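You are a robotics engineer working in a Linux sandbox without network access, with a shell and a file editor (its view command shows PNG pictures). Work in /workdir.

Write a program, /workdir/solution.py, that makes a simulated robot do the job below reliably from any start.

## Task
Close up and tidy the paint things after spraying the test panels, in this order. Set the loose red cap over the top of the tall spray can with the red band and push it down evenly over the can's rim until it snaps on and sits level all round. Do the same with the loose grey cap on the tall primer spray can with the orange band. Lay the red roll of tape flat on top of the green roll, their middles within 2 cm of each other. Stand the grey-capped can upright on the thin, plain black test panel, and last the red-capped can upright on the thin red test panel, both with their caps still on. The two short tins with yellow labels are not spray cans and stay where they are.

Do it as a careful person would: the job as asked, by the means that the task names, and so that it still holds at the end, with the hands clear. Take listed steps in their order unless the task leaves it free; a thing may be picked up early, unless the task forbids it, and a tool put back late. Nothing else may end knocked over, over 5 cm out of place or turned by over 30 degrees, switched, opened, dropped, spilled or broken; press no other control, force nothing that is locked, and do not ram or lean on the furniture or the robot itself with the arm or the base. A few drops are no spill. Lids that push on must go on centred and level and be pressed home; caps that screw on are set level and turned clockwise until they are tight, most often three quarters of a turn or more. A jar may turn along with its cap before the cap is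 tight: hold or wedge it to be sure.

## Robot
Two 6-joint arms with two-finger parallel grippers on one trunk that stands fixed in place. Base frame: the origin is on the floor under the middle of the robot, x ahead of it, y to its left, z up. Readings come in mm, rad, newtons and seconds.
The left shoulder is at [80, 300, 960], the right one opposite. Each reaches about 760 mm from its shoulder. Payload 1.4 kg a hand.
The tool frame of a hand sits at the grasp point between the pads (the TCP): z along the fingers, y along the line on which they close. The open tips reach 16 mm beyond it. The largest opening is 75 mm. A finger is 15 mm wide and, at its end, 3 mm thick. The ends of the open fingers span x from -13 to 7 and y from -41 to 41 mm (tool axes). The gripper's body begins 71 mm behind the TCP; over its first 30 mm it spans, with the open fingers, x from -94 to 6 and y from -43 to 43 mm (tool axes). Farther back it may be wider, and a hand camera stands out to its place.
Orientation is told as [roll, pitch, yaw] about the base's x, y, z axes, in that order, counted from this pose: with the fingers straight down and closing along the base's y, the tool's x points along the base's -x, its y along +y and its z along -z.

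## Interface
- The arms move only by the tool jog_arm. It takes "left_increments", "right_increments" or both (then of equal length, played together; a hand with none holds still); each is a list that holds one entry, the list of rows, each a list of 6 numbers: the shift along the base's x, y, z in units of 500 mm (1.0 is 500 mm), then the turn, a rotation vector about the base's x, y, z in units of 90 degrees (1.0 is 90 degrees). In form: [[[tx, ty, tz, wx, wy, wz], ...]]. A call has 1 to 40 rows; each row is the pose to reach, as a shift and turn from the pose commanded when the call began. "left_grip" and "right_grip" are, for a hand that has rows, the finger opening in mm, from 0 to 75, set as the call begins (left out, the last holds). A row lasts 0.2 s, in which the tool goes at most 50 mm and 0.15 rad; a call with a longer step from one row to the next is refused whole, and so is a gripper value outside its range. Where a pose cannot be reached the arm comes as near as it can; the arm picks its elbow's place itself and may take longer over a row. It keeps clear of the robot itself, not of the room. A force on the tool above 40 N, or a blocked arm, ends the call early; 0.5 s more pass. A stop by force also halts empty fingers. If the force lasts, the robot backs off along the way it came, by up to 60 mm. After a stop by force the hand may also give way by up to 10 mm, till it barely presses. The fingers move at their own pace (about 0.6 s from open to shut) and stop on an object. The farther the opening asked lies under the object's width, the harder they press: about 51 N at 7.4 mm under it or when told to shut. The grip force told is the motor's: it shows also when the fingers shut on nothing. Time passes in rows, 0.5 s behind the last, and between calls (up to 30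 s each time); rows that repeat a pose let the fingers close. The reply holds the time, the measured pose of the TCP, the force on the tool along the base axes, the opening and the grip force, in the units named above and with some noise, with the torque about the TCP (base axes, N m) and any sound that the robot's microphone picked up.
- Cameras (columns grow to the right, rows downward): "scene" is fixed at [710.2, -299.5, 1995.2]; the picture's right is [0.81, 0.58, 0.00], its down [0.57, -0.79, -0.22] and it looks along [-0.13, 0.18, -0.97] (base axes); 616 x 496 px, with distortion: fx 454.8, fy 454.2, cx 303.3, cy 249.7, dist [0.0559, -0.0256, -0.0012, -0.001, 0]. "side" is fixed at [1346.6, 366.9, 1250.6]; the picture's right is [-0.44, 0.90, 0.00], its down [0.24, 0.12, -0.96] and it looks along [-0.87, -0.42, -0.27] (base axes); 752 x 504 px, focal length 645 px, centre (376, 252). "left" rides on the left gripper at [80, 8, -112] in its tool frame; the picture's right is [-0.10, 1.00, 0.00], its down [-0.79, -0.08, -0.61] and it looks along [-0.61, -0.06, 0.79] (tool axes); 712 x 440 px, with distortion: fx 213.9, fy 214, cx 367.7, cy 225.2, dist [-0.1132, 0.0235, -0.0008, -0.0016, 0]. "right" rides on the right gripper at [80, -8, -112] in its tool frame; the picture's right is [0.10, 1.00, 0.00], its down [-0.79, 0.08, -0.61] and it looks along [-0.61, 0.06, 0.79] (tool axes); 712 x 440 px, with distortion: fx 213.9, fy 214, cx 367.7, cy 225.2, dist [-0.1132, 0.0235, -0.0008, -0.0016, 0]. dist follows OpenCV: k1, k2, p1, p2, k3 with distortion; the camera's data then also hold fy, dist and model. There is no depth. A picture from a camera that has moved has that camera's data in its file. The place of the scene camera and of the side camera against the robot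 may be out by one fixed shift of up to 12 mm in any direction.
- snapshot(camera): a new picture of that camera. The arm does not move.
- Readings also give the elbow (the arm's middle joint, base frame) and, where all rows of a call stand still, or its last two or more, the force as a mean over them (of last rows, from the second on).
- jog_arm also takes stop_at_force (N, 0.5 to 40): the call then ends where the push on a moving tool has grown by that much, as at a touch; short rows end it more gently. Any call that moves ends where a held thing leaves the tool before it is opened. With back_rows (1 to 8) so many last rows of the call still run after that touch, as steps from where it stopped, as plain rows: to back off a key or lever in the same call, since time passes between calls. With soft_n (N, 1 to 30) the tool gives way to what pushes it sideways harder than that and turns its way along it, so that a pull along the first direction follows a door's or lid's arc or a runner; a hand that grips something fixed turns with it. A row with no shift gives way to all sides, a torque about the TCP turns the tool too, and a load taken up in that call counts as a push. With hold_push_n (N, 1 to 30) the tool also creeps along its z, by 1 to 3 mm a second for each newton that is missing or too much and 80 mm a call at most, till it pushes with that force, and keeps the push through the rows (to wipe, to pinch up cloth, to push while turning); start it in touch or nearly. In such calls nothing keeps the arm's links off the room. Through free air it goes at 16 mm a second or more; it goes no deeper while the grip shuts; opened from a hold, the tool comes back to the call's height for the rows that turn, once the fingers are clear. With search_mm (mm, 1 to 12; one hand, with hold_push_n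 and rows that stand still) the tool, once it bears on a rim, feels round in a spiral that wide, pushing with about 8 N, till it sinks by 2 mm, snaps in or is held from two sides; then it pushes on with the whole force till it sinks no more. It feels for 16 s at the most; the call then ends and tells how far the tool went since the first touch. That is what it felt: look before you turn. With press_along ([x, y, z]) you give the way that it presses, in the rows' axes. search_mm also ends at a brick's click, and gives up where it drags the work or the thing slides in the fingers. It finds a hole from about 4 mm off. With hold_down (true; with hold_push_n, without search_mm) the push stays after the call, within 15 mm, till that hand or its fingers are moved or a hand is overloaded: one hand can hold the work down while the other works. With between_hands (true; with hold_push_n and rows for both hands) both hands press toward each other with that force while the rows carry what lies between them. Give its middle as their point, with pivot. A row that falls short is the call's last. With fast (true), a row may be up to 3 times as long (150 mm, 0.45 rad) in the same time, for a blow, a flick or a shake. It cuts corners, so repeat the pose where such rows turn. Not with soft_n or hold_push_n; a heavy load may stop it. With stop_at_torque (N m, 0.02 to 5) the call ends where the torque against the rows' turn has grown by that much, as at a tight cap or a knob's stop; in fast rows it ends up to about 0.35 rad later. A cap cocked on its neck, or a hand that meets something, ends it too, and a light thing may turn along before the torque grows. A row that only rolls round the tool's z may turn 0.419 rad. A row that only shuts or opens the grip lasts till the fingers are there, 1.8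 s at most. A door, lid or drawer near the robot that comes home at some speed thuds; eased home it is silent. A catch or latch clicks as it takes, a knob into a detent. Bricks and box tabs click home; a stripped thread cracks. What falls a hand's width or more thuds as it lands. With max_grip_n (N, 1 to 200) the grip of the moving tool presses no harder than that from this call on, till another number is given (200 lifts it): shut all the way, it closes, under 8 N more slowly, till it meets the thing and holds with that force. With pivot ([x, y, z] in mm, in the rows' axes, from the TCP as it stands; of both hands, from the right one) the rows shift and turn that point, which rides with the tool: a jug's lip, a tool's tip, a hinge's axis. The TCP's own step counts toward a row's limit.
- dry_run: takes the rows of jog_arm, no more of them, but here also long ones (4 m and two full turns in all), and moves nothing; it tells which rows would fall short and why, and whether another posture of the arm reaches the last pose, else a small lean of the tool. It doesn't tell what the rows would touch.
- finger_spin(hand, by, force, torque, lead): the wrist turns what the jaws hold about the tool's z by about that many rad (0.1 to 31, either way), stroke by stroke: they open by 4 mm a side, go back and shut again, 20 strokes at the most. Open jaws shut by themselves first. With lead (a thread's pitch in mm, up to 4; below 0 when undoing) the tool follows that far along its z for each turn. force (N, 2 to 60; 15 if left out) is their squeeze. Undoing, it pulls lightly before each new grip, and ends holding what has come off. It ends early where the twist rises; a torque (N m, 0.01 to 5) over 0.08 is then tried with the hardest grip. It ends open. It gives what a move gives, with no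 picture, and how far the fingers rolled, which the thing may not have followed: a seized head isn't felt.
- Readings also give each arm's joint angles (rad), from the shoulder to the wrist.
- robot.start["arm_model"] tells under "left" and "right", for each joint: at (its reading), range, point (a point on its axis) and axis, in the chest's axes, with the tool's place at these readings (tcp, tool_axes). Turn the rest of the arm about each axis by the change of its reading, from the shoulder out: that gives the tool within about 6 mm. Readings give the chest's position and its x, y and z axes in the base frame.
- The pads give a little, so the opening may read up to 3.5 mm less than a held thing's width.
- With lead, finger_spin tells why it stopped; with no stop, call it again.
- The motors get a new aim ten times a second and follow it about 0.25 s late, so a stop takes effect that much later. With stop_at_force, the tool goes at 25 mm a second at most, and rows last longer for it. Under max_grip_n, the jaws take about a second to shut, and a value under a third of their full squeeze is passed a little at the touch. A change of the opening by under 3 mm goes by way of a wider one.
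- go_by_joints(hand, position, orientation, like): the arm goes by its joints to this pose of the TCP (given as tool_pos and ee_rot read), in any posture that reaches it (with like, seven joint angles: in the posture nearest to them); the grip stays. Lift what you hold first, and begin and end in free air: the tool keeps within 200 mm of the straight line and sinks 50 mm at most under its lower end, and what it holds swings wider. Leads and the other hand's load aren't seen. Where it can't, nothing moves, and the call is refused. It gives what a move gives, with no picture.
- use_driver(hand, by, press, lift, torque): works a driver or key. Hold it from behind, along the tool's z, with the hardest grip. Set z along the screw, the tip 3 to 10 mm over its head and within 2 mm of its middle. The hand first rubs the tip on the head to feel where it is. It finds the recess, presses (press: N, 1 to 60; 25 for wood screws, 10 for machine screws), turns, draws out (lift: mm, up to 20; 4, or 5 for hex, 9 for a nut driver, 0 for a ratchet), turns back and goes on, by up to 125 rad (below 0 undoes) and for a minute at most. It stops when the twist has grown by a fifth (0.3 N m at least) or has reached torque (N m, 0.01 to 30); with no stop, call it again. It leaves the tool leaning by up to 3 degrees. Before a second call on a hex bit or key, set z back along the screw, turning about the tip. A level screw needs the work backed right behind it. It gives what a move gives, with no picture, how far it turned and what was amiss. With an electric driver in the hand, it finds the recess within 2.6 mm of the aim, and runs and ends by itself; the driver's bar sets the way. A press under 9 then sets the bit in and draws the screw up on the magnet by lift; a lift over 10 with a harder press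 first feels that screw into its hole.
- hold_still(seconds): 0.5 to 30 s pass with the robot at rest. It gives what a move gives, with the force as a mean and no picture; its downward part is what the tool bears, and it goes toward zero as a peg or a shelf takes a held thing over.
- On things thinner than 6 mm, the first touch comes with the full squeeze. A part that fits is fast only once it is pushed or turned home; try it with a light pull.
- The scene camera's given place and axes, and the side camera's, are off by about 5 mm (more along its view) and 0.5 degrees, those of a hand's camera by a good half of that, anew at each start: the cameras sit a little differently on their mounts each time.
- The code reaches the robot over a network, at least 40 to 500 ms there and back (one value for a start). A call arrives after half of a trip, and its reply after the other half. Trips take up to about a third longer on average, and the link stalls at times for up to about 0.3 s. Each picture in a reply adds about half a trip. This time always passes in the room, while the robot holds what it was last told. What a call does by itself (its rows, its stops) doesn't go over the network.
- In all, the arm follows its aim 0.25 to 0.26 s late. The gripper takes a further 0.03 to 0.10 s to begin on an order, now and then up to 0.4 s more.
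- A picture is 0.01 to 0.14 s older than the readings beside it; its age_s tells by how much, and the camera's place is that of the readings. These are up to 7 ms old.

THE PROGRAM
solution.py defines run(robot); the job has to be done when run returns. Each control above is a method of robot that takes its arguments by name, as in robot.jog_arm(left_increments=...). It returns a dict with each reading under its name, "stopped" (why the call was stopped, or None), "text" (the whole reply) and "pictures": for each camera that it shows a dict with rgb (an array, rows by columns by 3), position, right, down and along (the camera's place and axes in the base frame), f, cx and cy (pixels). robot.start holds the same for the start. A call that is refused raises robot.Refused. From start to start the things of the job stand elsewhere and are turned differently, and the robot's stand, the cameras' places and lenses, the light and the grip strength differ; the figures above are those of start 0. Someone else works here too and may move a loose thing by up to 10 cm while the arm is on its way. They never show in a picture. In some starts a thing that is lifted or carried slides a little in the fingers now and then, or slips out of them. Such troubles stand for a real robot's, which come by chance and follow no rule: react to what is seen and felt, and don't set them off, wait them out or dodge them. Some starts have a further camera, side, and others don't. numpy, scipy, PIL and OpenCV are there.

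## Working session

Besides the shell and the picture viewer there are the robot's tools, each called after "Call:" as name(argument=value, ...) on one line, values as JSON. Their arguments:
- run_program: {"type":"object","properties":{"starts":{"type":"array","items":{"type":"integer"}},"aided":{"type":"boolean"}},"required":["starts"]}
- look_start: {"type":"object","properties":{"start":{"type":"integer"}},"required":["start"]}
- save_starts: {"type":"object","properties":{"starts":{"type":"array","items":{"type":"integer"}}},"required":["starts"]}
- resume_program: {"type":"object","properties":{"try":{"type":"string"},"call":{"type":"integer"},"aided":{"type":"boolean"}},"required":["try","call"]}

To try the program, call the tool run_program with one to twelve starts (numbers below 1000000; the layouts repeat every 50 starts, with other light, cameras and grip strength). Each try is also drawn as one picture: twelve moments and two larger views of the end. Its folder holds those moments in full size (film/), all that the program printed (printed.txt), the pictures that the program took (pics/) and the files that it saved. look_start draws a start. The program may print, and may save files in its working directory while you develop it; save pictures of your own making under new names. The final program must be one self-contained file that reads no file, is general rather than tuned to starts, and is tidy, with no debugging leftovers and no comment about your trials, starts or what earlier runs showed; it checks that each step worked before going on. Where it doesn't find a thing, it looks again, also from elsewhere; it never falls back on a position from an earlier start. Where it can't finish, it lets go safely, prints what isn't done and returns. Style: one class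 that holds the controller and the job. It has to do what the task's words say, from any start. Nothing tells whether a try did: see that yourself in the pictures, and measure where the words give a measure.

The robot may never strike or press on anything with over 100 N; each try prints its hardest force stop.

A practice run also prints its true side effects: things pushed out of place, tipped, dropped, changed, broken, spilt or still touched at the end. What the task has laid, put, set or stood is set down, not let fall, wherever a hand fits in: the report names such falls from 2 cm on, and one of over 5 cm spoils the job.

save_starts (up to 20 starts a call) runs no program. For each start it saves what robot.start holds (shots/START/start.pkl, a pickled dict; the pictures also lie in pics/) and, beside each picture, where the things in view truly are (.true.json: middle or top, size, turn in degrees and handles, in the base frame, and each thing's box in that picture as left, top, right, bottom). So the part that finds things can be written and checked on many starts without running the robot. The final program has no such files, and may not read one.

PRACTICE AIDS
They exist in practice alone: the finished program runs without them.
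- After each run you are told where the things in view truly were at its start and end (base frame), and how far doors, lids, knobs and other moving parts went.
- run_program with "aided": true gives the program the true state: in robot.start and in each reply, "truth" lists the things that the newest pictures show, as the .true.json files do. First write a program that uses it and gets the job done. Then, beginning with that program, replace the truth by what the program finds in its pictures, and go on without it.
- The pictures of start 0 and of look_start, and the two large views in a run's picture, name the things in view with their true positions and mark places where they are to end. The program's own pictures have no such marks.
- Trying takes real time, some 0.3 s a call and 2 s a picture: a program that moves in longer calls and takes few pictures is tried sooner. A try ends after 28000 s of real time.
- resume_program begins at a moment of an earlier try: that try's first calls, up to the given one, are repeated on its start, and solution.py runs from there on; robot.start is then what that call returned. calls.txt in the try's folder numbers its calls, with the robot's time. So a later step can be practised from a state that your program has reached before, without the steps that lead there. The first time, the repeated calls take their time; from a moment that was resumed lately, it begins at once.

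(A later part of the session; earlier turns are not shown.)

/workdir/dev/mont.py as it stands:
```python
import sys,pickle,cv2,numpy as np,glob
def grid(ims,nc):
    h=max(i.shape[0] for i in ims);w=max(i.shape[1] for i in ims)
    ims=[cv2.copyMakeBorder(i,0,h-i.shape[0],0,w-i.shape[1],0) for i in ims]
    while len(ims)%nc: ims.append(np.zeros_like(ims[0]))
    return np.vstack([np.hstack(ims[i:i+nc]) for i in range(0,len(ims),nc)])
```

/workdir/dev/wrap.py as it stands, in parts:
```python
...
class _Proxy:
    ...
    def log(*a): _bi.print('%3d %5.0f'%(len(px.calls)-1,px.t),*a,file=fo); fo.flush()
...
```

Call:
run_program(starts=[1,3,7,9,10,11], aided=true)

```text
start 1: the program ran to its end; ended at 345 s after 162 calls; force stops 0; side effects: none; picture: runs/015_start1/film.png
truly, at the start (base frame, mm): spray can middle [645.0, 77.0, 939.0], turned 166.0 degrees; spray can middle [536.0, -41.0, 939.0], turned 149.0 degrees; insulating tape middle [606.0, -368.0, 859.0], turned -24.0 degrees; insulating tape middle [452.0, -180.0, 859.0], turned -180.0 degrees; paint test panel middle [657.0, -519.0, 852.0], turned 40.0 degrees; paint test panel middle [595.0, 325.0, 852.0], turned -85.0 degrees; small wax polish tin middle [620.0, -220.0, 886.0], turned -90.0 degrees; small wax polish tin middle [620.0, 200.0, 886.0], turned -90.0 degrees; lid middle [620.0, -220.0, 948.0], turned -90.0 degrees; lid middle [620.0, 200.0, 948.0], turned -90.0 degrees; calibration tile middle [720.0, 390.0, 854.0], turned -88.0 degrees; read button middle [735.0, 492.0, 919.0], slid to -0.0 (shut 0.0, open 3.0); gloss meter middle [735.0, 520.0, 883.0], turned -90.0 degrees; orange polishing pad middle [826.0, -346.0, 969.0], turned -90.0 degrees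; yellow backing plate middle [826.0, -346.0, 985.0], turned to 0.0 degrees (shut 0.0, open 360.0)
truly, at the end (base frame, mm): spray can middle [597.0, 324.0, 944.0], turned -170.0 degrees; spray can middle [655.0, -517.0, 944.0], turned 101.0 degrees; insulating tape middle [449.0, -180.0, 878.0], turned 0.0 degrees; insulating tape middle [452.0, -180.0, 859.0], turned -180.0 degrees; paint test panel middle [657.0, -519.0, 852.0], turned 40.0 degrees; paint test panel middle [595.0, 325.0, 852.0], turned -85.0 degrees; lid middle [597.0, 324.0, 1028.0], turned -77.0 degrees; small wax polish tin middle [620.0, 200.0, 886.0], turned -90.0 degrees; small wax polish tin middle [620.0, -220.0, 886.0], turned -90.0 degrees; lid middle [655.0, -517.0, 1028.0], turned -119.0 degrees
truly, parts that move: read button slides from 0 (shut) to 3 (open) mm: -0 at the start, -0 to -0 on the way, -0 at the end; yellow backing plate turns from 0 (shut) to 360 (open) degrees: 0 at the start, 0 to 0 on the way, 0 at the end; clear button slides from 0 (shut) to 3 (open) mm: -0 at the start, -0 to -0 on the way, -0 at the end; speed dial turns from 0 (shut) to 100 (open) degrees: 50 at the start, 50 to 50 on the way, 50 at the end; emergency stop slides from 0 (shut) to 6 (open) mm: 0 at the start, 0 to 0 on the way, 0 at the end
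343 Both cans are capped and on their panels; the tapes are stacked.

start 3: the program ran to its end; ended at 869 s after 329 calls; force stops 0; side effects: blue pad was pushed out of place; panel red was pushed out of place; black pad was pushed out of place; picture: runs/015_start3/film.png
truly, at the start (base frame, mm): spray can middle [541.0, 83.0, 939.0], turned -179.0 degrees; spray can middle [520.0, -32.0, 939.0], turned -118.0 degrees; insulating tape middle [470.0, -483.0, 859.0], turned 45.0 degrees; insulating tape middle [479.0, -354.0, 859.0], turned -51.0 degrees; paint test panel middle [605.0, -341.0, 852.0], turned -12.0 degrees; paint test panel middle [529.0, 462.0, 852.0], turned 6.0 degrees; small wax polish tin middle [570.0, -220.0, 886.0], turned -90.0 degrees; small wax polish tin middle [570.0, 200.0, 886.0], turned -90.0 degrees; lid middle [570.0, -220.0, 948.0], turned -90.0 degrees; lid middle [570.0, 200.0, 948.0], turned -90.0 degrees; calibration tile middle [670.0, 390.0, 854.0], turned -88.0 degrees; read button middle [685.0, 492.0, 919.0], slid to -0.0 (shut 0.0, open 3.0); gloss meter middle [685.0, 520.0, 883.0], turned -90.0 degrees; orange polishing pad middle [776.0, -346.0, 969.0], turned -90.0 degrees; yellow backing plate middle [776.0, -346.0, 985.0], turned to 0.0 degrees (shut 0.0, open 360.0); rotary polisher middle [779.0, -339.0, 1076.0], turned -121.0 degrees
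truly, at the end (base frame, mm): spray can middle [717.0, 688.0, 939.0], turned -121.0 degrees; spray can middle [600.0, -342.0, 944.0], turned -180.0 degrees; insulating tape middle [474.0, -353.0, 878.0], turned 68.0 degrees; insulating tape middle [479.0, -354.0, 859.0], turned -51.0 degrees; paint test panel middle [605.0, -341.0, 852.0], turned -12.0 degrees; paint test panel middle [765.0, 744.0, 852.0], turned -48.0 degrees; lid middle [717.0, 688.0, 1023.0], turned -44.0 degrees; zero button middle [838.0, 673.0, 924.0], slid to -0.0 (shut 0.0, open 3.0); lamp test button middle [838.0, 615.0, 924.0], slid to -0.0 (shut 0.0, open 3.0); clear button middle [838.0, 557.0, 924.0], slid to -0.0 (shut 0.0, open 3.0); power switch middle [897.0, 673.0, 928.0], turned to 70.0 degrees (shut 0.0, open 70.0); read button middle [692.0, 492.0, 919.0], slid to -0.0 (shut 0.0, open 3.0); gloss meter middle [696.0, 520.0, 883.0], turned -100.0 degrees; spray bottle trigger middle [914.0, 801.0, 1075.0], turned to -0.0 degrees (shut 0.0, open 20.0); blue cutting pad middle [708.0, 811.0, 861.0], turned -61.0 degrees; target dial middle [897.0, 605.0, 928.0], turned to 0.0 degrees (shut 0.0, open 110.0)
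truly, parts that move: read button slides from 0 (shut) to 3 (open) mm: -0 at the start, -0 to -0 on the way, -0 at the end; yellow backing plate turns from 0 (shut) to 360 (open) degrees: 0 at the start, 0 to 0 on the way, 0 at the end; clear button slides from 0 (shut) to 3 (open) mm: -0 at the start, -0 to -0 on the way, -0 at the end; speed dial turns from 0 (shut) to 100 (open) degrees: 50 at the start, 50 to 50 on the way, 50 at the end; lamp test button slides from 0 (shut) to 3 (open) mm: -0 at the start, -0 to -0 on the way, -0 at the end; zero button slides from 0 (shut) to 3 (open) mm: -0 at the start, -0 to -0 on the way, -0 at the end; target dial turns from 0 (shut) to 110 (open) degrees: 0 at the start, 0 to 0 on the way, 0 at the end; power switch turns from 0 (shut) to 70 (open) degrees: 70 at the start, 70 to 70 on the way, 70 at the end
197 Setback: the red tape is not where it was.
377 Setback: something on the table has been moved.
421 Setback: something on the table has been moved.
462 Setback: something on the table has been moved.
543 Setback: the left hand cannot be lined up.
624 Setback: the left hand cannot be lined up.
711 Setback: the left hand cannot be lined up.
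799 Setback: the left hand cannot be lined up.
812 Setback: something on the table has been moved.
863 Setback: the left arm was stopped: stopped in row 26 (left hand): the arm was blocked (hand on something outside); the commanded pose is now the measured one.
863 Setback: the left arm has no free way.
863 Setback: the left arm has no free way.
868 Setback: the red can has slipped out of the fingers.
868 Not done: the red can is not on the red panel.

start 7: the program ran to its end; ended at 572 s after 324 calls; force stops 0; side effects: spray paint is still touched; picture: runs/015_start7/film.png
truly, at the start (base frame, mm): spray can middle [690.0, 140.0, 939.0], turned 167.0 degrees; spray can middle [659.0, 7.0, 939.0], turned -179.0 degrees; insulating tape middle [591.0, -395.0, 859.0], turned 113.0 degrees; insulating tape middle [583.0, -253.0, 859.0], turned -101.0 degrees; paint test panel middle [705.0, -383.0, 852.0], turned -116.0 degrees; paint test panel middle [663.0, 400.0, 852.0], turned 60.0 degrees; small wax polish tin middle [670.0, 250.0, 886.0], turned -90.0 degrees; lid middle [670.0, 250.0, 948.0], turned -90.0 degrees; small wax polish tin middle [670.0, -170.0, 886.0], turned -90.0 degrees; lid middle [670.0, -170.0, 948.0], turned -90.0 degrees; calibration tile middle [770.0, 440.0, 854.0], turned -88.0 degrees
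truly, at the end (base frame, mm): spray can middle [689.0, 139.0, 939.0], turned 167.0 degrees; spray can middle [618.0, -353.0, 1180.0], turned 148.0 degrees; insulating tape middle [583.0, -253.0, 878.0], turned 129.0 degrees; insulating tape middle [583.0, -253.0, 859.0], turned -101.0 degrees; paint test panel middle [803.0, -399.0, 852.0], turned -115.0 degrees; paint test panel middle [663.0, 400.0, 852.0], turned 60.0 degrees; lid middle [636.0, -352.0, 1261.0], turned -107.0 degrees; battery pack middle [874.0, -295.0, 1172.0], turned -121.0 degrees; rotary polisher middle [879.0, -289.0, 1076.0], turned -121.0 degrees; yellow backing plate middle [876.0, -296.0, 985.0], turned to 0.0 degrees (shut 0.0, open 360.0); orange polishing pad middle [876.0, -296.0, 969.0], turned -90.0 degrees; lid middle [689.0, 139.0, 1023.0], turned -94.0 degrees; small wax polish tin middle [670.0, -170.0, 886.0], turned -90.0 degrees; small wax polish tin middle [670.0, 250.0, 886.0], turned -90.0 degrees
truly, parts that move: read button slides from 0 (shut) to 3 (open) mm: -0 at the start, -0 to -0 on the way, -0 at the end; clear button slides from 0 (shut) to 3 (open) mm: -0 at the start, -0 to -0 on the way, -0 at the end; yellow backing plate turns from 0 (shut) to 360 (open) degrees: 0 at the start, 0 to 0 on the way, 0 at the end; polisher switch slides from 0 (shut) to 10 (open) mm: -0 at the start, -0 to -0 on the way, -0 at the end
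238 Setback: something on the table has been moved.
341 Setback: the right arm was stopped: stopped in row 3 (right hand): the arm was blocked; the commanded pose is now the measured one.
360 Setback: the right arm was stopped: stopped in row 3 (right hand): the arm was blocked; the commanded pose is now the measured one.
391 Setback: the right arm was stopped: stopped in row 2 (right hand): the arm was blocked; the commanded pose is now the measured one.
418 Setback: the right arm was stopped: stopped in row 2 (right hand): the arm was blocked; the commanded pose is now the measured one.
426 Setback: the right arm was stopped: stopped in row 3 (right hand): the arm was blocked; the commanded pose is now the measured one.
450 Setback: the right arm was stopped: stopped in row 7 (right hand): the arm was blocked; the commanded pose is now the measured one.
497 Setback: the right hand cannot be lined up.
530 Setback: the right hand cannot be lined up.
565 Setback: the right hand cannot be lined up.
565 Setback: the right arm has no free way.
565 Setback: the right arm has no free way.
572 Not done: the grey can is not on the black panel.
572 Not done: the red can is not on the red panel.

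start 9: the program ran to its end; ended at 309 s after 156 calls; force stops 0; side effects: none; picture: runs/015_start9/film.png
truly, at the start (base frame, mm): spray can middle [535.0, 74.0, 939.0], turned 97.0 degrees; spray can middle [576.0, -56.0, 939.0], turned 147.0 degrees; insulating tape middle [526.0, -467.0, 859.0], turned 179.0 degrees; insulating tape middle [525.0, -228.0, 859.0], turned -54.0 degrees; paint test panel middle [665.0, -343.0, 852.0], turned 171.0 degrees; paint test panel middle [559.0, 444.0, 852.0], turned -121.0 degrees; small wax polish tin middle [620.0, -220.0, 886.0], turned -90.0 degrees; small wax polish tin middle [620.0, 200.0, 886.0], turned -90.0 degrees; lid middle [620.0, -220.0, 948.0], turned -90.0 degrees; lid middle [620.0, 200.0, 948.0], turned -90.0 degrees; calibration tile middle [720.0, 390.0, 854.0], turned -88.0 degrees; read button middle [735.0, 492.0, 919.0], slid to -0.0 (shut 0.0, open 3.0); gloss meter middle [735.0, 520.0, 883.0], turned -90.0 degrees; orange polishing pad middle [826.0, -346.0, 969.0], turned -90.0 degrees; yellow backing plate middle [826.0, -346.0, 985.0], turned to 0.0 degrees (shut 0.0, open 360.0)
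truly, at the end (base frame, mm): spray can middle [556.0, 447.0, 944.0], turned 139.0 degrees; spray can middle [669.0, -345.0, 944.0], turned 117.0 degrees; insulating tape middle [522.0, -228.0, 878.0], turned -153.0 degrees; insulating tape middle [525.0, -228.0, 859.0], turned -54.0 degrees; paint test panel middle [665.0, -343.0, 852.0], turned 171.0 degrees; paint test panel middle [559.0, 444.0, 852.0], turned -121.0 degrees; lid middle [556.0, 447.0, 1028.0], turned -63.0 degrees; small wax polish tin middle [620.0, 200.0, 886.0], turned -90.0 degrees; lid middle [669.0, -345.0, 1028.0], turned -102.0 degrees; small wax polish tin middle [620.0, -220.0, 886.0], turned -90.0 degrees
truly, parts that move: read button slides from 0 (shut) to 3 (open) mm: -0 at the start, -0 to -0 on the way, -0 at the end; yellow backing plate turns from 0 (shut) to 360 (open) degrees: 0 at the start, 0 to 0 on the way, 0 at the end; clear button slides from 0 (shut) to 3 (open) mm: -0 at the start, -0 to -0 on the way, -0 at the end; speed dial turns from 0 (shut) to 100 (open) degrees: 50 at the start, 50 to 50 on the way, 50 at the end; polisher switch slides from 0 (shut) to 10 (open) mm: -0 at the start, -0 to -0 on the way, -0 at the end
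308 Both cans are capped and on their panels; the tapes are stacked.

start 10: the program ran to its end; ended at 347 s after 151 calls; force stops 0; side effects: none; picture: runs/015_start10/film.png
truly, at the start (base frame, mm): spray can middle [598.0, 97.0, 939.0], turned 56.0 degrees; spray can middle [544.0, -127.0, 939.0], turned 81.0 degrees; insulating tape middle [560.0, -513.0, 859.0], turned -153.0 degrees; insulating tape middle [557.0, -390.0, 859.0], turned 0.0 degrees; paint test panel middle [667.0, -336.0, 852.0], turned 136.0 degrees; paint test panel middle [616.0, 465.0, 852.0], turned 109.0 degrees; small wax polish tin middle [620.0, -220.0, 886.0], turned -90.0 degrees; small wax polish tin middle [620.0, 200.0, 886.0], turned -90.0 degrees; lid middle [620.0, -220.0, 948.0], turned -90.0 degrees; lid middle [620.0, 200.0, 948.0], turned -90.0 degrees; calibration tile middle [720.0, 390.0, 854.0], turned -88.0 degrees; read button middle [735.0, 492.0, 919.0], slid to -0.0 (shut 0.0, open 3.0); gloss meter middle [735.0, 520.0, 883.0], turned -90.0 degrees; orange polishing pad middle [826.0, -346.0, 969.0], turned -90.0 degrees; yellow backing plate middle [826.0, -346.0, 985.0], turned to 0.0 degrees (shut 0.0, open 360.0)
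truly, at the end (base frame, mm): spray can middle [617.0, 467.0, 944.0], turned 94.0 degrees; spray can middle [666.0, -338.0, 944.0], turned 41.0 degrees; insulating tape middle [555.0, -389.0, 878.0], turned -140.0 degrees; insulating tape middle [557.0, -390.0, 859.0], turned 0.0 degrees; paint test panel middle [667.0, -336.0, 852.0], turned 136.0 degrees; paint test panel middle [616.0, 465.0, 852.0], turned 109.0 degrees; lid middle [666.0, -338.0, 1028.0], turned -135.0 degrees; lid middle [617.0, 467.0, 1028.0], turned -55.0 degrees; small wax polish tin middle [620.0, 200.0, 886.0], turned -90.0 degrees; small wax polish tin middle [620.0, -220.0, 886.0], turned -90.0 degrees
truly, parts that move: read button slides from 0 (shut) to 3 (open) mm: -0 at the start, -0 to -0 on the way, -0 at the end; yellow backing plate turns from 0 (shut) to 360 (open) degrees: 0 at the start, 0 to 0 on the way, 0 at the end; clear button slides from 0 (shut) to 3 (open) mm: -0 at the start, -0 to -0 on the way, -0 at the end; emergency stop slides from 0 (shut) to 6 (open) mm: 0 at the start, 0 to 0 on the way, 0 at the end; lamp test button slides from 0 (shut) to 3 (open) mm: -0 at the start, -0 to -0 on the way, -0 at the end
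345 Both cans are capped and on their panels; the tapes are stacked.

start 11: the program ran to its end; ended at 597 s after 291 calls; force stops 0; side effects: none; picture: runs/015_start11/film.png
truly, at the start (base frame, mm): spray can middle [631.0, 115.0, 939.0], turned -86.0 degrees; spray can middle [641.0, -4.0, 939.0], turned 52.0 degrees; insulating tape middle [481.0, -442.0, 859.0], turned -112.0 degrees; insulating tape middle [477.0, -247.0, 859.0], turned 132.0 degrees; paint test panel middle [594.0, -360.0, 852.0], turned -92.0 degrees; paint test panel middle [574.0, 393.0, 852.0], turned 90.0 degrees; small wax polish tin middle [620.0, 250.0, 886.0], turned -90.0 degrees; lid middle [620.0, 250.0, 948.0], turned -90.0 degrees; small wax polish tin middle [620.0, -170.0, 886.0], turned -90.0 degrees; lid middle [620.0, -170.0, 948.0], turned -90.0 degrees; calibration tile middle [720.0, 440.0, 854.0], turned -88.0 degrees; read button middle [735.0, 542.0, 919.0], slid to -0.0 (shut 0.0, open 3.0); gloss meter middle [735.0, 570.0, 883.0], turned -90.0 degrees; orange polishing pad middle [826.0, -296.0, 969.0], turned -90.0 degrees; yellow backing plate middle [826.0, -296.0, 985.0], turned to 0.0 degrees (shut 0.0, open 360.0)
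truly, at the end (base frame, mm): spray can middle [574.0, 394.0, 944.0], turned -57.0 degrees; spray can middle [595.0, -359.0, 944.0], turned 20.0 degrees; insulating tape middle [475.0, -247.0, 878.0], turned -86.0 degrees; insulating tape middle [477.0, -247.0, 859.0], turned 131.0 degrees; paint test panel middle [594.0, -360.0, 852.0], turned -92.0 degrees; paint test panel middle [574.0, 393.0, 852.0], turned 90.0 degrees; lid middle [574.0, 394.0, 1028.0], turned -71.0 degrees; lid middle [595.0, -359.0, 1028.0], turned -108.0 degrees; small wax polish tin middle [620.0, 250.0, 886.0], turned -90.0 degrees; small wax polish tin middle [620.0, -170.0, 886.0], turned -90.0 degrees
truly, parts that move: read button slides from 0 (shut) to 3 (open) mm: -0 at the start, -0 to -0 on the way, -0 at the end; yellow backing plate turns from 0 (shut) to 360 (open) degrees: 0 at the start, 0 to 0 on the way, 0 at the end; clear button slides from 0 (shut) to 3 (open) mm: -0 at the start, -0 to -0 on the way, -0 at the end; emergency stop slides from 0 (shut) to 6 (open) mm: 0 at the start, 0 to 0 on the way, 0 at the end; speed dial turns from 0 (shut) to 100 (open) degrees: 50 at the start, 50 to 50 on the way, 50 at the end; polisher switch slides from 0 (shut) to 10 (open) mm: -0 at the start, -0 to -0 on the way, -0 at the end
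167 Setback: the grey cap has not snapped on.
208 Setback: the grey cap has not snapped on.
250 Setback: the grey cap has not snapped on.
295 Setback: the grey cap has not snapped on.
352 Setback: the grey cap has not snapped on.
397 Setback: the grey cap has not snapped on.
596 Both cans are capped and on their panels; the tapes are stacked.
```

```bash
cd /workdir; cat > dev/lg.sh <<'E'
#!/bin/bash
# lg.sh rundir from to [pattern]
awk -v a=$2 -v b=$3 '$1>=a && $1<=b' runs/$1/log.txt | grep -E "${4:-move|PIC|SAY|TEXT|PUSH|JAWS|PLAN|TRAVEL|FIND|GONE|REVIEW|HELD}" | sed 's/ trim.*//; s/ dq.*//; s/  */ /g' | cut -c1-200
E
chmod +x dev/lg.sh; dev/lg.sh 015_start3 0 260 'SAY|TEXT|PUSH|PLAN|TRAVEL|FIND|GONE|REVIEW' | tail -n +9
```

```text
 6 16 REVIEW False
 6 16 PLAN red cap 26.4 left pitch 25 heading -11 cpu 2.6
 7 53 TRAVEL 0.0 [ 474. 220. 1010.] cpu 0.3
 19 77 TRAVEL 0.0 [ 569. 202. 1080.] [ 500. 105. 1080.] cpu 0.8
 29 94 PUSH (2,) 2.3 [ 538. 86.8 1025.9]
 30 100 TEXT ['heard: snap']
 30 100 PUSH (18, 0) 0.7 [ 540. 88. 1025.1]
 31 102 PUSH (-2.6,) -1.1 [ 540.5 88.2 1026.2]
 32 104 PUSH (0,) 1.4 [ 540. 87.3 1024.8]
 35 109 PLAN grey cap 26.4 right pitch 25 heading 9 cpu 3.0
 36 118 TRAVEL 0.0 [ 350. 260. 1090.] cpu 0.3
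 37 123 TRAVEL 0.0 [ 476. -232. 1010.] cpu 0.2
 49 147 TRAVEL 0.0 [ 436. -79. 1081.] [ 488. -49. 1081.] cpu 0.9
 61 167 PUSH (2,) 2.6 [ 523.9 -28.3 1026.1]
 62 172 TEXT ['heard: snap']
 62 172 PUSH (18, 0) 0.7 [ 524.9 -27.9 1025.4]
 63 174 PUSH (-2.6,) -0.9 [ 525.1 -27.3 1026.3]
 64 176 PUSH (0,) 0.9 [ 525.1 -27.5 1025.4]
 67 181 PLAN red tape 28.1 right pitch 65 heading -23 cpu 0.2
 68 188 TRAVEL 0.0 [ 446. -464. 970.] cpu 0.7
 76 197 GONE red tape 3
 76 197 FIND red tape True 0.56 [ 438.5 -514.7 850. ] [8.5 4.3] cpu 6.3
 76 197 REVIEW True
 76 197 SAY Setback: the red tape is not where it was.
 80 211 REVIEW False
 80 211 PLAN red tape 28.3 right pitch 65 heading -30 cpu 0.1
 81 218 TRAVEL 0.0 [ 409. -498. 970.] cpu 0.3
 93 238 TRAVEL 0.0 [ 467. -348. 944.] cpu 0.4
106 259 PUSH (2,) 3.3 [ 483.4 -350. 887.8]
107 261 PUSH (0,) -0.1 [ 484.2 -349.8 887.8]
110 265 PLAN grey can 16.1 right pitch 18 heading 30 cpu 2.0
111 275 TRAVEL 0.0 [ 379. -113. 984.] cpu 0.4
123 306 TRAVEL 0.0 [ 432. -241. 990.] [ 494. -274. 1015.] [ 547. -302. 990.] cpu 3.2
136 327 PUSH (2,) 8.7 [ 605.8 -334.5 948.8]
137 329 PUSH (0,) -0.4 [ 605.9 -334.9 949.2]
140 333 PLAN red can 26.7 left pitch 18 heading -24 cpu 0.2
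141 341 TRAVEL 0.0 [ 350. -260. 1090.] cpu 0.5
142 346 TRAVEL 0.0 [389. 155. 984.] cpu 0.2
155 375 TRAVEL 0.0 [ 491. 109. 1008.] [470. 447. 989.] cpu 0.6
156 375 GONE red panel 1
160 378 GONE red panel 3
160 378 FIND red panel False 0.40 [526.7 466.9 850. ] [ -6.3 -19.1] cpu 13.1
160 378 FIND red panel True 0.23 [531.1 494.2 850. ] [-1.9 8.2] cpu 17.9
160 378 REVIEW True
160 378 SAY Setback: something on the table has been moved.
164 412 REVIEW False
165 418 TRAVEL 0.0 [476. 473. 989.] cpu 0.2
166 418 GONE red panel 1
170 422 GONE red panel 3
170 422 FIND red panel False 0.40 [531.1 495.2 850. ] [-11.9 -16.8] cpu 12.3
170 422 FIND red panel True 0.20 [539.9 522. 850. ] [-3.1 10. ] cpu 13.8
170 422 REVIEW True
170 422 SAY Setback: something on the table has been moved.
174 454 REVIEW False
175 459 TRAVEL 0.0 [486. 498. 989.] cpu 0.3
176 459 GONE red panel 1
180 463 GONE red panel 3
180 463 FIND red panel False 0.40 [540.3 522.8 850. ] [-12.7 -6.2] cpu 11.5
180 463 FIND red panel True 0.28 [550.3 540.2 850. ] [-2.7 11.2] cpu 14.5
180 463 REVIEW True
180 463 SAY Setback: something on the table has been moved.
184 495 REVIEW False
185 500 TRAVEL 0.0 [497. 515. 989.] cpu 0.2
212 544 SAY Setback: the left hand cannot be lined up.
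216 547 GONE red panel 3
216 547 FIND red panel False 0.40 [550.5 540.8 850. ] None cpu 12.8
216 547 FIND red panel True 0.21 [618.5 599.8 850. ] [-3.5 13.8] cpu 15.5
216 547 REVIEW True
217 581 TRAVEL 0.0 [569. 572. 990.] cpu 0.2
244 624 SAY Setback: the left hand cannot be lined up.
248 628 GONE red panel 3
248 628 FIND red panel False 0.40 [623.4 603.3 850. ] None cpu 11.1
248 628 FIND red panel False 0.20 [623.4 603.3 850. ] None cpu 13.8
248 628 REVIEW True
249 666 TRAVEL 0.0 [435. 135. 991.] [490. 111. 991.] cpu 1.2
```

View /workdir/runs/015_start3/film.png

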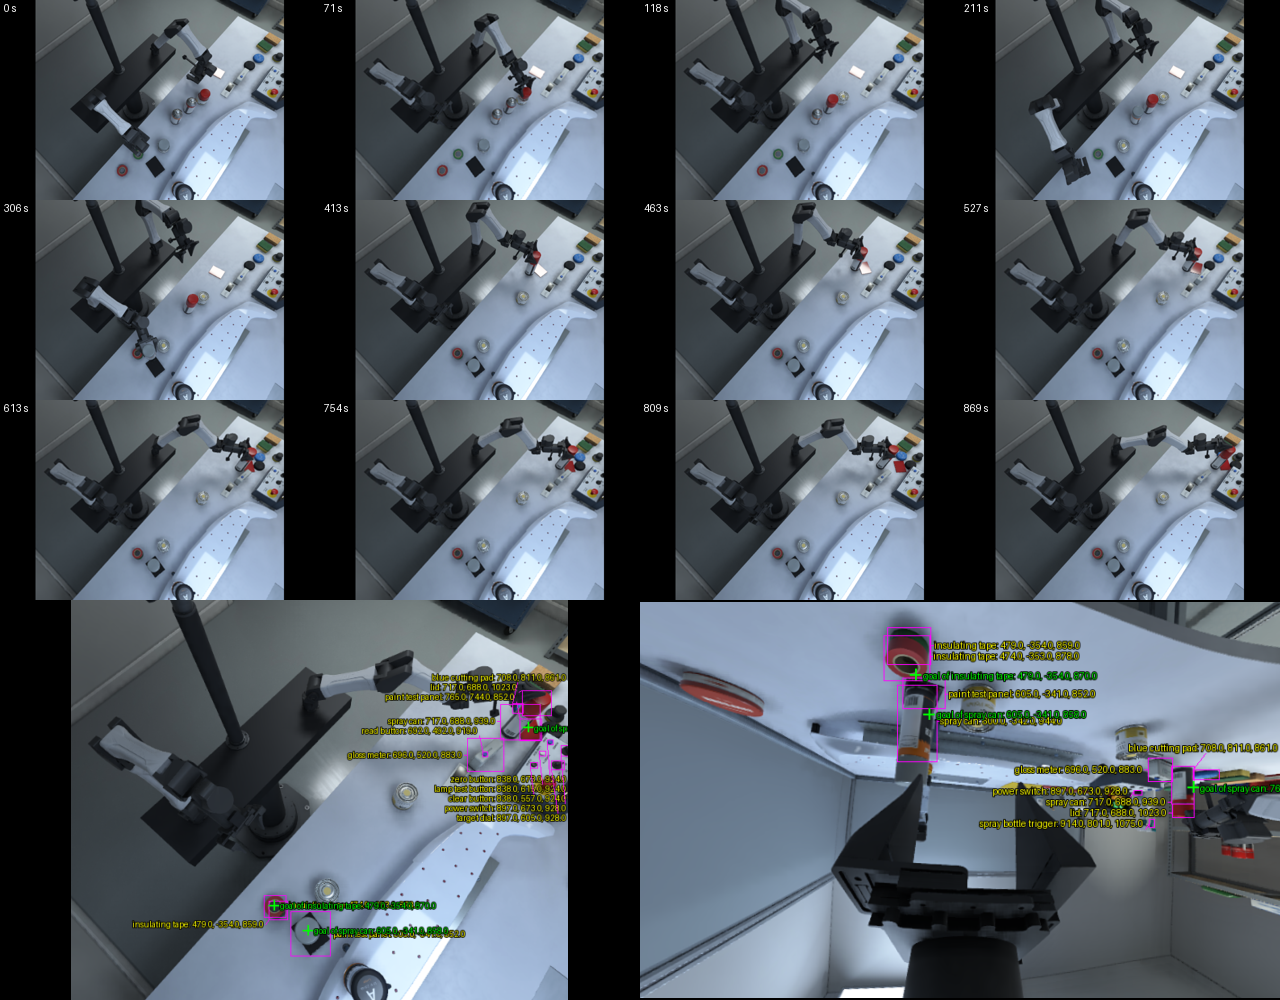

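```bash
cd /workdir; dev/lg.sh 015_start3 143 192 'move|HELD|JAWS|TEXT'; echo; dev/lg.sh 015_start3 117 139 'move|HELD|JAWS|TEXT'; python dev/ov.py runs/015_start3 a 152 154 158 168 --z 1 --g 1.4
```

```text
145 352 move l 1 [466.2 120.6 959. ] miss [-3.1 -1.6 -0.5] [-0. 0.3 -0.4]
147 356 move l 1 [507.2 102.7 944. ] miss [ 2. 2.1 -0.8] [-0.2 -0. 0.1]
148 357 move l 1 [507.2 102.7 944. ] miss [ 1. -1. 0.6] [-0.1 -0.2 0.1]
150 360 move l 1 [539.1 89. 944. ] miss [-2.3 0.3 1.4] [-0.1 -0.1 -0.3]
151 362 JAWS 0 65.1 [537.1 89.9 945.2]
152 362 HELD red can e0.73 c0.50 s1.0 h0.6 grip [ 4.8 -0.2 6.9] [-54.6 0. -17.4] tilt [ 0.1 -0.1] err (array([ 1.8, 5.5, -0.1]), 0)
153 366 move l 1 [537.2 89.9 981.3] miss [ 9.3 -4.2 27.4] [-1.7 -4. -0.3]
154 366 HELD red can e0.51 c0.50 s3.2 h0.4 grip [ 7. -0.3 -8.8] [-55.6 -0.1 -13.7] tilt [-0.5 0. ] err (array([ 2.7, 6. , 65.4]), 0)
155 375 move l 2 [470.2 447. 989.2] miss [ 9.2 -9.4 20.3] [ 0.1 -4.5 -2.2]
160 378 SAY Setback: something on the table has been moved.
165 418 move l 1 [475.7 472.5 989.2] miss [ 7.2 1.5 19.7] [ 1.2 -4.6 -0.3]
170 422 SAY Setback: something on the table has been moved.
175 459 move l 1 [485.9 498. 989.2] miss [ 6.5 1.3 18.9] [ 2. -4.2 -0.1]
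180 463 SAY Setback: something on the table has been moved.
185 500 move l 1 [496.7 514.7 989.2] miss [ 4.9 2.4 17.6] [ 2.5 -3.8 -0.3]
187 500 HELD red can e0.44 c0.50 s2.7 h0.4 grip [ 7.3 0.3 -10. ] [-56.1 0.2 -11.5] tilt [-1.9 -1.4] err (array([-7.8, 10.8, 62.4]), 0)
188 504 move l 1 [560.7 545.4 984.6] miss [ 1.2 8.8 21.5] [ 2.5 -3.8 1.4]
189 506 move l 1 [560.7 545.4 984.6] miss [ 3.1 5.8 21.4] [ 2.5 -3.9 0.9]
190 508 move l 1 [560.7 545.4 984.6] miss [ 4. 6.2 21.6] [ 2.4 -4. 0.3]
191 509 move l 1 [560.7 545.4 984.6] miss [ 4.1 5.5 21.1] [ 2.5 -4.3 0.3]
192 509 HELD red can e0.48 c0.50 s2.0 h0.4 grip [ 7.5 0.4 -10.7] [-56.4 0.7 -9.9] tilt [-3. -1.4] err (array([-7.2, 6.1, 60.9]), 0)

118 288 move r 1 [520.4 -30.2 944. ] miss [-0.5 -1.5 2.2] [ 0.1 -0.3 -0.3]
119 290 JAWS 0 65.5 [519.7 -31.2 945.7]
120 290 HELD grey can e0.69 c0.50 s1.2 h0.5 grip [3.8 0.1 5.4] [-54.7 -0.2 -17.2] tilt [0.4 0. ] err (array([3.4, 3.9, 1.2]), 0)
121 294 move r 1 [520.5 -31.7 980.1] miss [-1.5 -1.2 -8.9] [-0.5 0.8 -0. ]
122 294 HELD grey can e0.67 c0.50 s0.4 h0.5 grip [3.6 0.1 5.2] [-54.7 -0.3 -16.9] tilt [1.5 0.7] err (array([4.3, 3. , 2. ]), 1)
123 306 move r 3 [ 546.6 -301.7 989.5] miss [-3.4 -0.7 1.3] [ 0.1 0.4 -0.4]
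125 306 HELD grey can e0.67 c0.50 s0.2 h0.5 grip [3.7 0.1 5.1] [-54.7 -0.3 -17. ] tilt [ 0.3 -0. ] err (array([ 6.1, 2.9, -3.7]), 1)
126 311 move r 1 [ 608.7 -333.7 984.6] miss [0.4 1.5 0.2] [-0.3 -0.6 0.1]
127 311 HELD grey can e0.66 c0.50 s0.9 h0.5 grip [4.7 0.1 4.9] [-54.7 -0.3 -17. ] tilt [-0.6 0.3] err (array([8.7, 3.6, 0.8]), 1)
128 314 move r 1 [ 609.2 -334.3 985.4] miss [2. 0.5 2.2] [ 0.1 -0.1 0.1]
129 314 HELD grey can e0.65 c0.50 s0.2 h0.5 grip [4.8 0.1 5. ] [-54.7 -0.3 -17.2] tilt [-0.2 0.1] err (array([ 8.4, 4.8, -0.2]), 1)
130 317 move r 1 [ 609.3 -334.4 970.5] miss [-0.7 -1.5 1.2] [-0.2 0.1 -0.4]
131 318 move r 1 [ 609.3 -334.4 970.5] miss [-0.2 -0.6 -2.5] [ 0.1 -0. -0.2]
132 320 move r 1 [ 609.3 -334.4 970.5] miss [-0.4 -0.3 -3.7] [0. 0.4 0.3]
133 321 move r 1 [ 609.3 -334.4 970.5] miss [ 0.7 1.3 -0.4] [0.1 0.2 0.3]
134 321 HELD grey can e0.65 c0.50 s0.4 h0.5 grip [4.5 0.1 4.8] [-54.7 -0.3 -16.9] tilt [ 0.4 -0.3] err (array([8.4, 7.4, 0.6]), 0)
135 325 move r 1 [ 609.4 -334.5 950.3] miss [ 0.7 -0.5 7.2] [ 0.1 -0.6 -0.3]
138 330 JAWS 75 74.9 [ 605.8 -335.2 949.3]
139 333 move r 2 [ 535.1 -297.7 964.3] miss [ 0.8 1.8 -1.4] [0.1 0.1 0.3]
```

View /workdir/view/a.png

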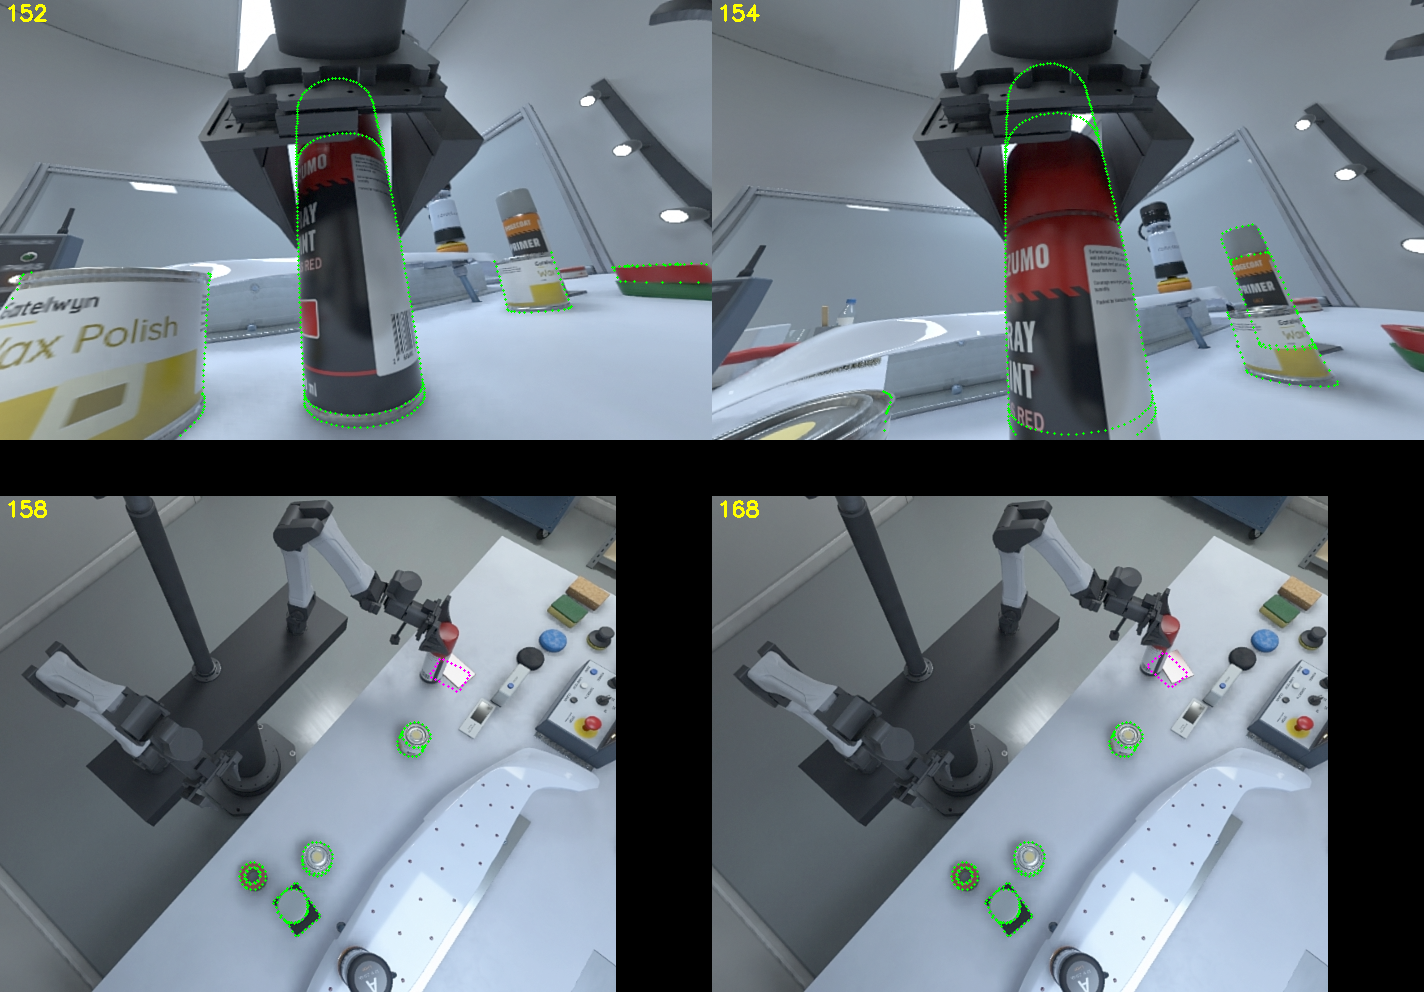

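```bash
cd /workdir; dev/lg.sh 015_start11 45 215 'SAY|TEXT|PUSH|HELD|PLAN' | head -60; echo; dev/lg.sh 015_start7 105 190 'SAY|TEXT|PUSH|PLAN|TRAVEL|FIND|GONE|REVIEW|move' | head -40
```

```text
 47 127 HELD grey cap e0.65 c0.66 s1.3 h0.9 grip [0.3 0.4 3.1] [-51.9 0.1 -24.3] tilt [-5. -1.] err (array([-0.4, 5.3, 1.7]), 0)
 49 130 HELD grey cap e0.65 c0.82 s2.2 h0.9 grip [1.9 0.1 2.6] [-51.4 -0.2 -25.3] tilt [-5.2 -1.1] err (array([-0.8, 5.5, 1.6]), 1)
 52 138 HELD grey cap e0.56 c0.31 s1.2 h0.9 grip [2.3 0.2 1.9] [-51.1 -0.5 -25.9] tilt [-0.9 -1.3] err (array([-2.4, 4.7, 0.7]), 5)
 54 143 HELD grey cap e0.59 c0.47 s0.8 h0.9 grip [ 2.2 -0. 1.6] [-50.8 -0.6 -26.5] tilt [-0.9 -0.2] err (array([-2.1, 3.5, -0. ]), 7)
 57 147 HELD grey cap e0.59 c0.50 s0.4 h0.9 grip [2.2 0. 1.5] [-50.9 -0.7 -26.4] tilt [0.3 0.1] err (array([-1.7, 1.6, 1.2]), 8)
 59 152 PUSH (2,) 1.9 [ 640.1 -0.1 1028.3]
 60 157 PUSH (18, 0) -2.2 [ 640.4 0.5 1030.4]
 61 164 PUSH (25, 0) 1.0 [ 641.1 0.6 1029.4]
 62 166 PUSH (-2.6,) -19.8 [ 647.9 3.8 1049.2]
 63 168 SAY Setback: the grey cap has not snapped on.
 70 177 HELD grey cap e0.63 c0.24 s0.6 h0.8 grip [ 2.2 -0. 1.8] [-51. -0.5 -26. ] tilt [0.5 0.5] err (array([-0.3, 0.6, 1. ]), 6)
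 75 185 HELD grey cap e0.67 c0.39 s0.5 h0.8 grip [2.3 0.1 1.7] [-51.2 -0.4 -25.7] tilt [ 0.2 -0.1] err (array([-0.2, 0.5, 1.3]), 5)
 77 188 HELD grey cap e0.61 c0.58 s0.6 h0.8 grip [ 2.1 -0.1 2. ] [-51.1 -0.3 -26. ] tilt [-0.3 -0.2] err (array([-0.3, 1.4, 0.7]), 5)
 79 193 PUSH (2,) 1.5 [ 640.8 -0. 1027.6]
 80 198 PUSH (18, 0) -1.4 [ 641.3 -0.1 1029. ]
 81 205 PUSH (25, 0) 0.6 [ 641. 0.1 1028.4]
 82 207 PUSH (-2.6,) -16.1 [ 647.7 2.5 1044.5]
 83 209 SAY Setback: the grey cap has not snapped on.
 90 218 HELD grey cap e0.64 c0.32 s0.8 h0.8 grip [ 1.7 -0.1 2.1] [-50.8 -0.2 -26.5] tilt [-0.2 0.2] err (array([0.3, 2.3, 1.5]), 5)
 93 224 HELD grey cap e0.66 c0.33 s0.5 h0.8 grip [ 1.4 -0.2 2.4] [-50.6 -0.1 -26.8] tilt [ 0.1 -0.2] err (array([-0.5, 3.8, 0.9]), 6)
 97 230 HELD grey cap e0.68 c0.54 s0.5 h0.8 grip [1.5 0.1 2.3] [-50.8 -0.1 -26.5] tilt [0.2 0.3] err (array([0.6, 1.3, 1.9]), 6)
 99 234 PUSH (2,) 1.9 [ 641. -1.3 1027.7]
100 240 PUSH (18, 0) -0.6 [ 643.9 -0.3 1028.3]
101 247 PUSH (25, 0) 0.1 [ 645.9 0.2 1028.2]
102 248 PUSH (-2.6,) -10.9 [ 651.3 2.7 1039.2]
103 250 SAY Setback: the grey cap has not snapped on.
110 259 HELD grey cap e0.66 c0.34 s0.3 h0.8 grip [1.6 0. 2.1] [-50.8 -0.2 -26.6] tilt [ 0.4 -0.1] err (array([0.2, 4.5, 1.9]), 6)
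113 265 HELD grey cap e0.65 c0.42 s0.5 h0.9 grip [ 1.5 -0.2 2.3] [-50.6 -0.1 -26.8] tilt [-0.4 -0.2] err (array([1.2, 3. , 0.3]), 5)
118 272 HELD grey cap e0.59 c0.53 s0.4 h0.8 grip [ 1.4 -0.2 2.7] [-50.6 -0. -26.9] tilt [-0.4 -0.2] err (array([1.4, 1.3, 1.6]), 5)
120 274 HELD grey cap e0.64 c0.44 s0.3 h0.8 grip [ 1.4 -0.1 2.6] [-50.6 -0.1 -26.8] tilt [0.1 0. ] err (array([0.3, 3.2, 1.3]), 6)
122 279 PUSH (2,) 1.1 [ 640.5 0.7 1028.7]
123 285 PUSH (18, 0) -1.2 [ 641.1 0. 1029.9]
124 292 PUSH (25, 0) 0.7 [ 641.8 0.5 1029.1]
125 293 PUSH (-2.6,) -15.9 [ 648.3 2.8 1045. ]
126 295 SAY Setback: the grey cap has not snapped on.
133 304 HELD grey cap e0.62 c0.46 s0.5 h0.8 grip [ 1.5 -0.2 2.5] [-50.8 -0.3 -26.6] tilt [0.7 0.1] err (array([1.7, 3.6, 1.9]), 6)
136 310 HELD grey cap e0.67 c0.42 s0.8 h0.8 grip [1.9 0. 2.2] [-51. -0.4 -26.1] tilt [0.4 0.2] err (array([0.6, 2.6, 0.3]), 5)
139 314 HELD grey cap e0.62 c0.49 s0.3 h0.8 grip [2.1 0. 2.2] [-51.1 -0.5 -25.8] tilt [-0.2 0. ] err (array([0.2, 2.8, 1.9]), 4)
143 319 HELD grey cap e0.60 c0.39 s0.4 h0.8 grip [2.3 0.1 2. ] [-51.3 -0.5 -25.5] tilt [-0.1 -0. ] err (array([-0.9, 2. , 0.2]), 4)
148 326 HELD grey cap e0.58 c0.44 s0.2 h0.8 grip [2.3 0. 2. ] [-51.3 -0.4 -25.6] tilt [-0.4 -0.2] err (array([-0. , 2.1, 0.4]), 4)
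153 332 HELD grey cap e0.60 c0.50 s0.1 h0.8 grip [ 2.3 -0. 2. ] [-51.3 -0.4 -25.6] tilt [ 0.1 -0.3] err (array([0.4, 0.3, 1.7]), 4)
155 336 PUSH (2,) 1.6 [ 641.1 -0. 1027.9]
156 342 PUSH (18, 0) -1.0 [ 641. 1. 1028.9]
157 349 PUSH (25, 0) 0.1 [ 641.1 1.2 1028.8]
158 351 PUSH (-2.6,) -13.9 [ 646.2 4.1 1042.7]
159 353 SAY Setback: the grey cap has not snapped on.
166 361 HELD grey cap e0.61 c0.56 s0.2 h0.8 grip [2.4 0. 2. ] [-51.3 -0.3 -25.5] tilt [ 0.2 -0. ] err (array([1.7, 2.1, 2.4]), 4)
171 369 HELD grey cap e0.63 c0.37 s0.2 h0.8 grip [2.4 0.1 1.9] [-51.3 -0.3 -25.5] tilt [ 0.1 -0.1] err (array([0.4, 1.2, 0.5]), 4)
173 372 HELD grey cap e0.62 c0.29 s0.2 h0.8 grip [2.5 0. 1.9] [-51.3 -0.2 -25.5] tilt [-0.1 0.3] err (array([0.2, 3.4, 0.7]), 4)
177 377 HELD grey cap e0.60 c0.48 s0.2 h0.8 grip [ 2.3 -0. 2. ] [-51.3 -0.3 -25.5] tilt [-0.2 -0.4] err (array([1. , 2.7, 1.3]), 4)
179 382 PUSH (2,) 2.1 [ 640.1 -0.7 1027.4]
180 387 PUSH (18, 0) -1.2 [ 640.7 0.9 1028.6]
181 394 PUSH (25, 0) -0.3 [ 640.1 0.5 1029. ]
182 396 PUSH (-2.6,) -15.4 [ 646.3 3.2 1044.3]
183 398 SAY Setback: the grey cap has not snapped on.
190 406 HELD grey cap e0.63 c0.34 s0.3 h0.8 grip [2.5 0.1 1.9] [-51.4 -0.2 -25.4] tilt [0.4 0.3] err (array([1.2, 4.4, 2.3]), 4)
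193 412 HELD grey cap e0.66 c0.36 s0.3 h0.8 grip [2.4 0.1 1.9] [-51.3 -0.4 -25.5] tilt [-0.2 -0.2] err (array([ 0.3, 2.8, -0.7]), 3)
196 416 HELD grey cap e0.64 c0.48 s0.5 h0.8 grip [2.5 0.1 1.9] [-51.5 -0.4 -25.1] tilt [0.5 0.4] err (array([-0.2, 3.3, 1.9]), 4)
198 420 PUSH (2,) 1.5 [ 640.3 0.4 1027.8]
199 426 PUSH (18, 0) -0.4 [ 641.7 -0.3 1028.1]

106 235 move r 1 [ 561.1 -248.7 945.4] miss [-0.8 0.4 1.8] [0.2 0.1 0.3]
106 235 TRAVEL 0.0 [ 561. -249. 945.] cpu 0.6
107 235 GONE black panel 1
111 238 GONE black panel 3
111 238 FIND black panel True 0.44 [ 801.6 -388.6 850. ] [-0.4 10.4] cpu 14.5
111 238 REVIEW True
111 238 SAY Setback: something on the table has been moved.
115 259 REVIEW False
116 265 move r 1 [ 560.7 -247.4 945.4] miss [ 2. -0.3 0.7] [-0.1 -0.4 -0.1]
116 265 TRAVEL 0.0 [ 561. -247. 945.] cpu 0.4
119 269 move r 1 [ 580. -245.6 925.5] miss [-0.2 1.1 2.3] [-0. -0.1 0. ]
121 272 move r 1 [ 580.6 -245.3 908.6] miss [ 1.1 -0.3 -1.2] [0.1 0.1 0. ]
123 276 move r 1 [ 580.3 -245.8 890.7] miss [0.5 0.1 0.7] [ 0. -0. 0.]
124 278 PUSH (2,) 1.6 [ 579.9 -246. 889.8]
125 279 PUSH (0,) -0.4 [ 580.8 -245.7 890.2]
127 283 move r 2 [ 565.7 -247.2 944.5] miss [-1.9 -0.4 -4.7] [-0.2 1.3 -0. ]
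128 283 PLAN grey can 6.5 right pitch 10 heading 28 cpu 2.3
129 295 move r 1 [502.3 -65.5 984. ] miss [-0.8 -0.5 5.4] [ 0.2 -0.5 -0.2]
129 295 TRAVEL 0.0 [502. -65. 984.] cpu 0.8
132 300 move r 1 [578.3 -24.4 959. ] miss [-1.6 0.1 -0.3] [-0. -0.6 0.2]
134 304 move r 1 [618.4 -2.6 944. ] miss [-0.7 1.5 1.7] [0.2 0.4 0.1]
135 305 move r 1 [618.4 -2.6 944. ] miss [ 0.9 -0.4 0.5] [ 0.3 -0. 0. ]
137 308 move r 1 [649.1 13.3 944. ] miss [ 0.2 -0.5 -0.8] [-0.2 0. -0.1]
140 313 move r 1 [648.9 12.9 979.3] miss [ -0.5 -1.5 -17.3] [-0.9 1.5 -0.1]
143 331 move r 3 [ 730.3 -380.4 987.9] miss [-1.3 0.6 12.1] [-0.1 -0.8 0.1]
143 331 TRAVEL 0.0 [ 532. -50. 1013.] [ 601. -365. 1013.] [ 730. -380. 988.] cpu 5.8
146 337 move r 1 [ 801.5 -388.5 983. ] miss [-4.1 -1. -1.8] [ 0.1 2. -0.1]
147 338 move r 1 [ 801.5 -388.5 983. ] miss [ -3.5 -1.8 -12.5] [ 0.1 2.4 -0.5]
148 340 move r 1 [ 801.5 -388.5 983. ] miss [ -3.3 -1.2 -11.3] [ 0.1 2.2 -0.1]
149 342 TEXT ['stops so far: 1', 'stopped in row 3 (right hand): the arm was blocked; the commanded pose is now the measured one']
149 342 SAY Setback: the right arm was stopped: stopped in row 3 (right hand): the arm was blocked; the commanded pose is now the measured one.
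150 344 TEXT ['stops so far: 1']
153 344 REVIEW False
154 351 TEXT ['stops so far: 1']
154 351 move r 1 [ 732.7 -380.1 988. ] miss [10.8 0.4 5.3] [-0.1 -2.5 0.5]
154 351 TRAVEL 0.0 [ 733. -380. 988.] cpu 0.5
157 357 TEXT ['stops so far: 1']
157 357 move r 1 [ 802.4 -388.1 982.9] miss [-5.3 0.8 15. ] [ 0. 1.3 -0.1]
158 358 TEXT ['stops so far: 1']
158 358 move r 1 [ 802.4 -388.1 982.9] miss [-3.3 -2.6 12.2] [-0.2 0.5 -0.5]
```

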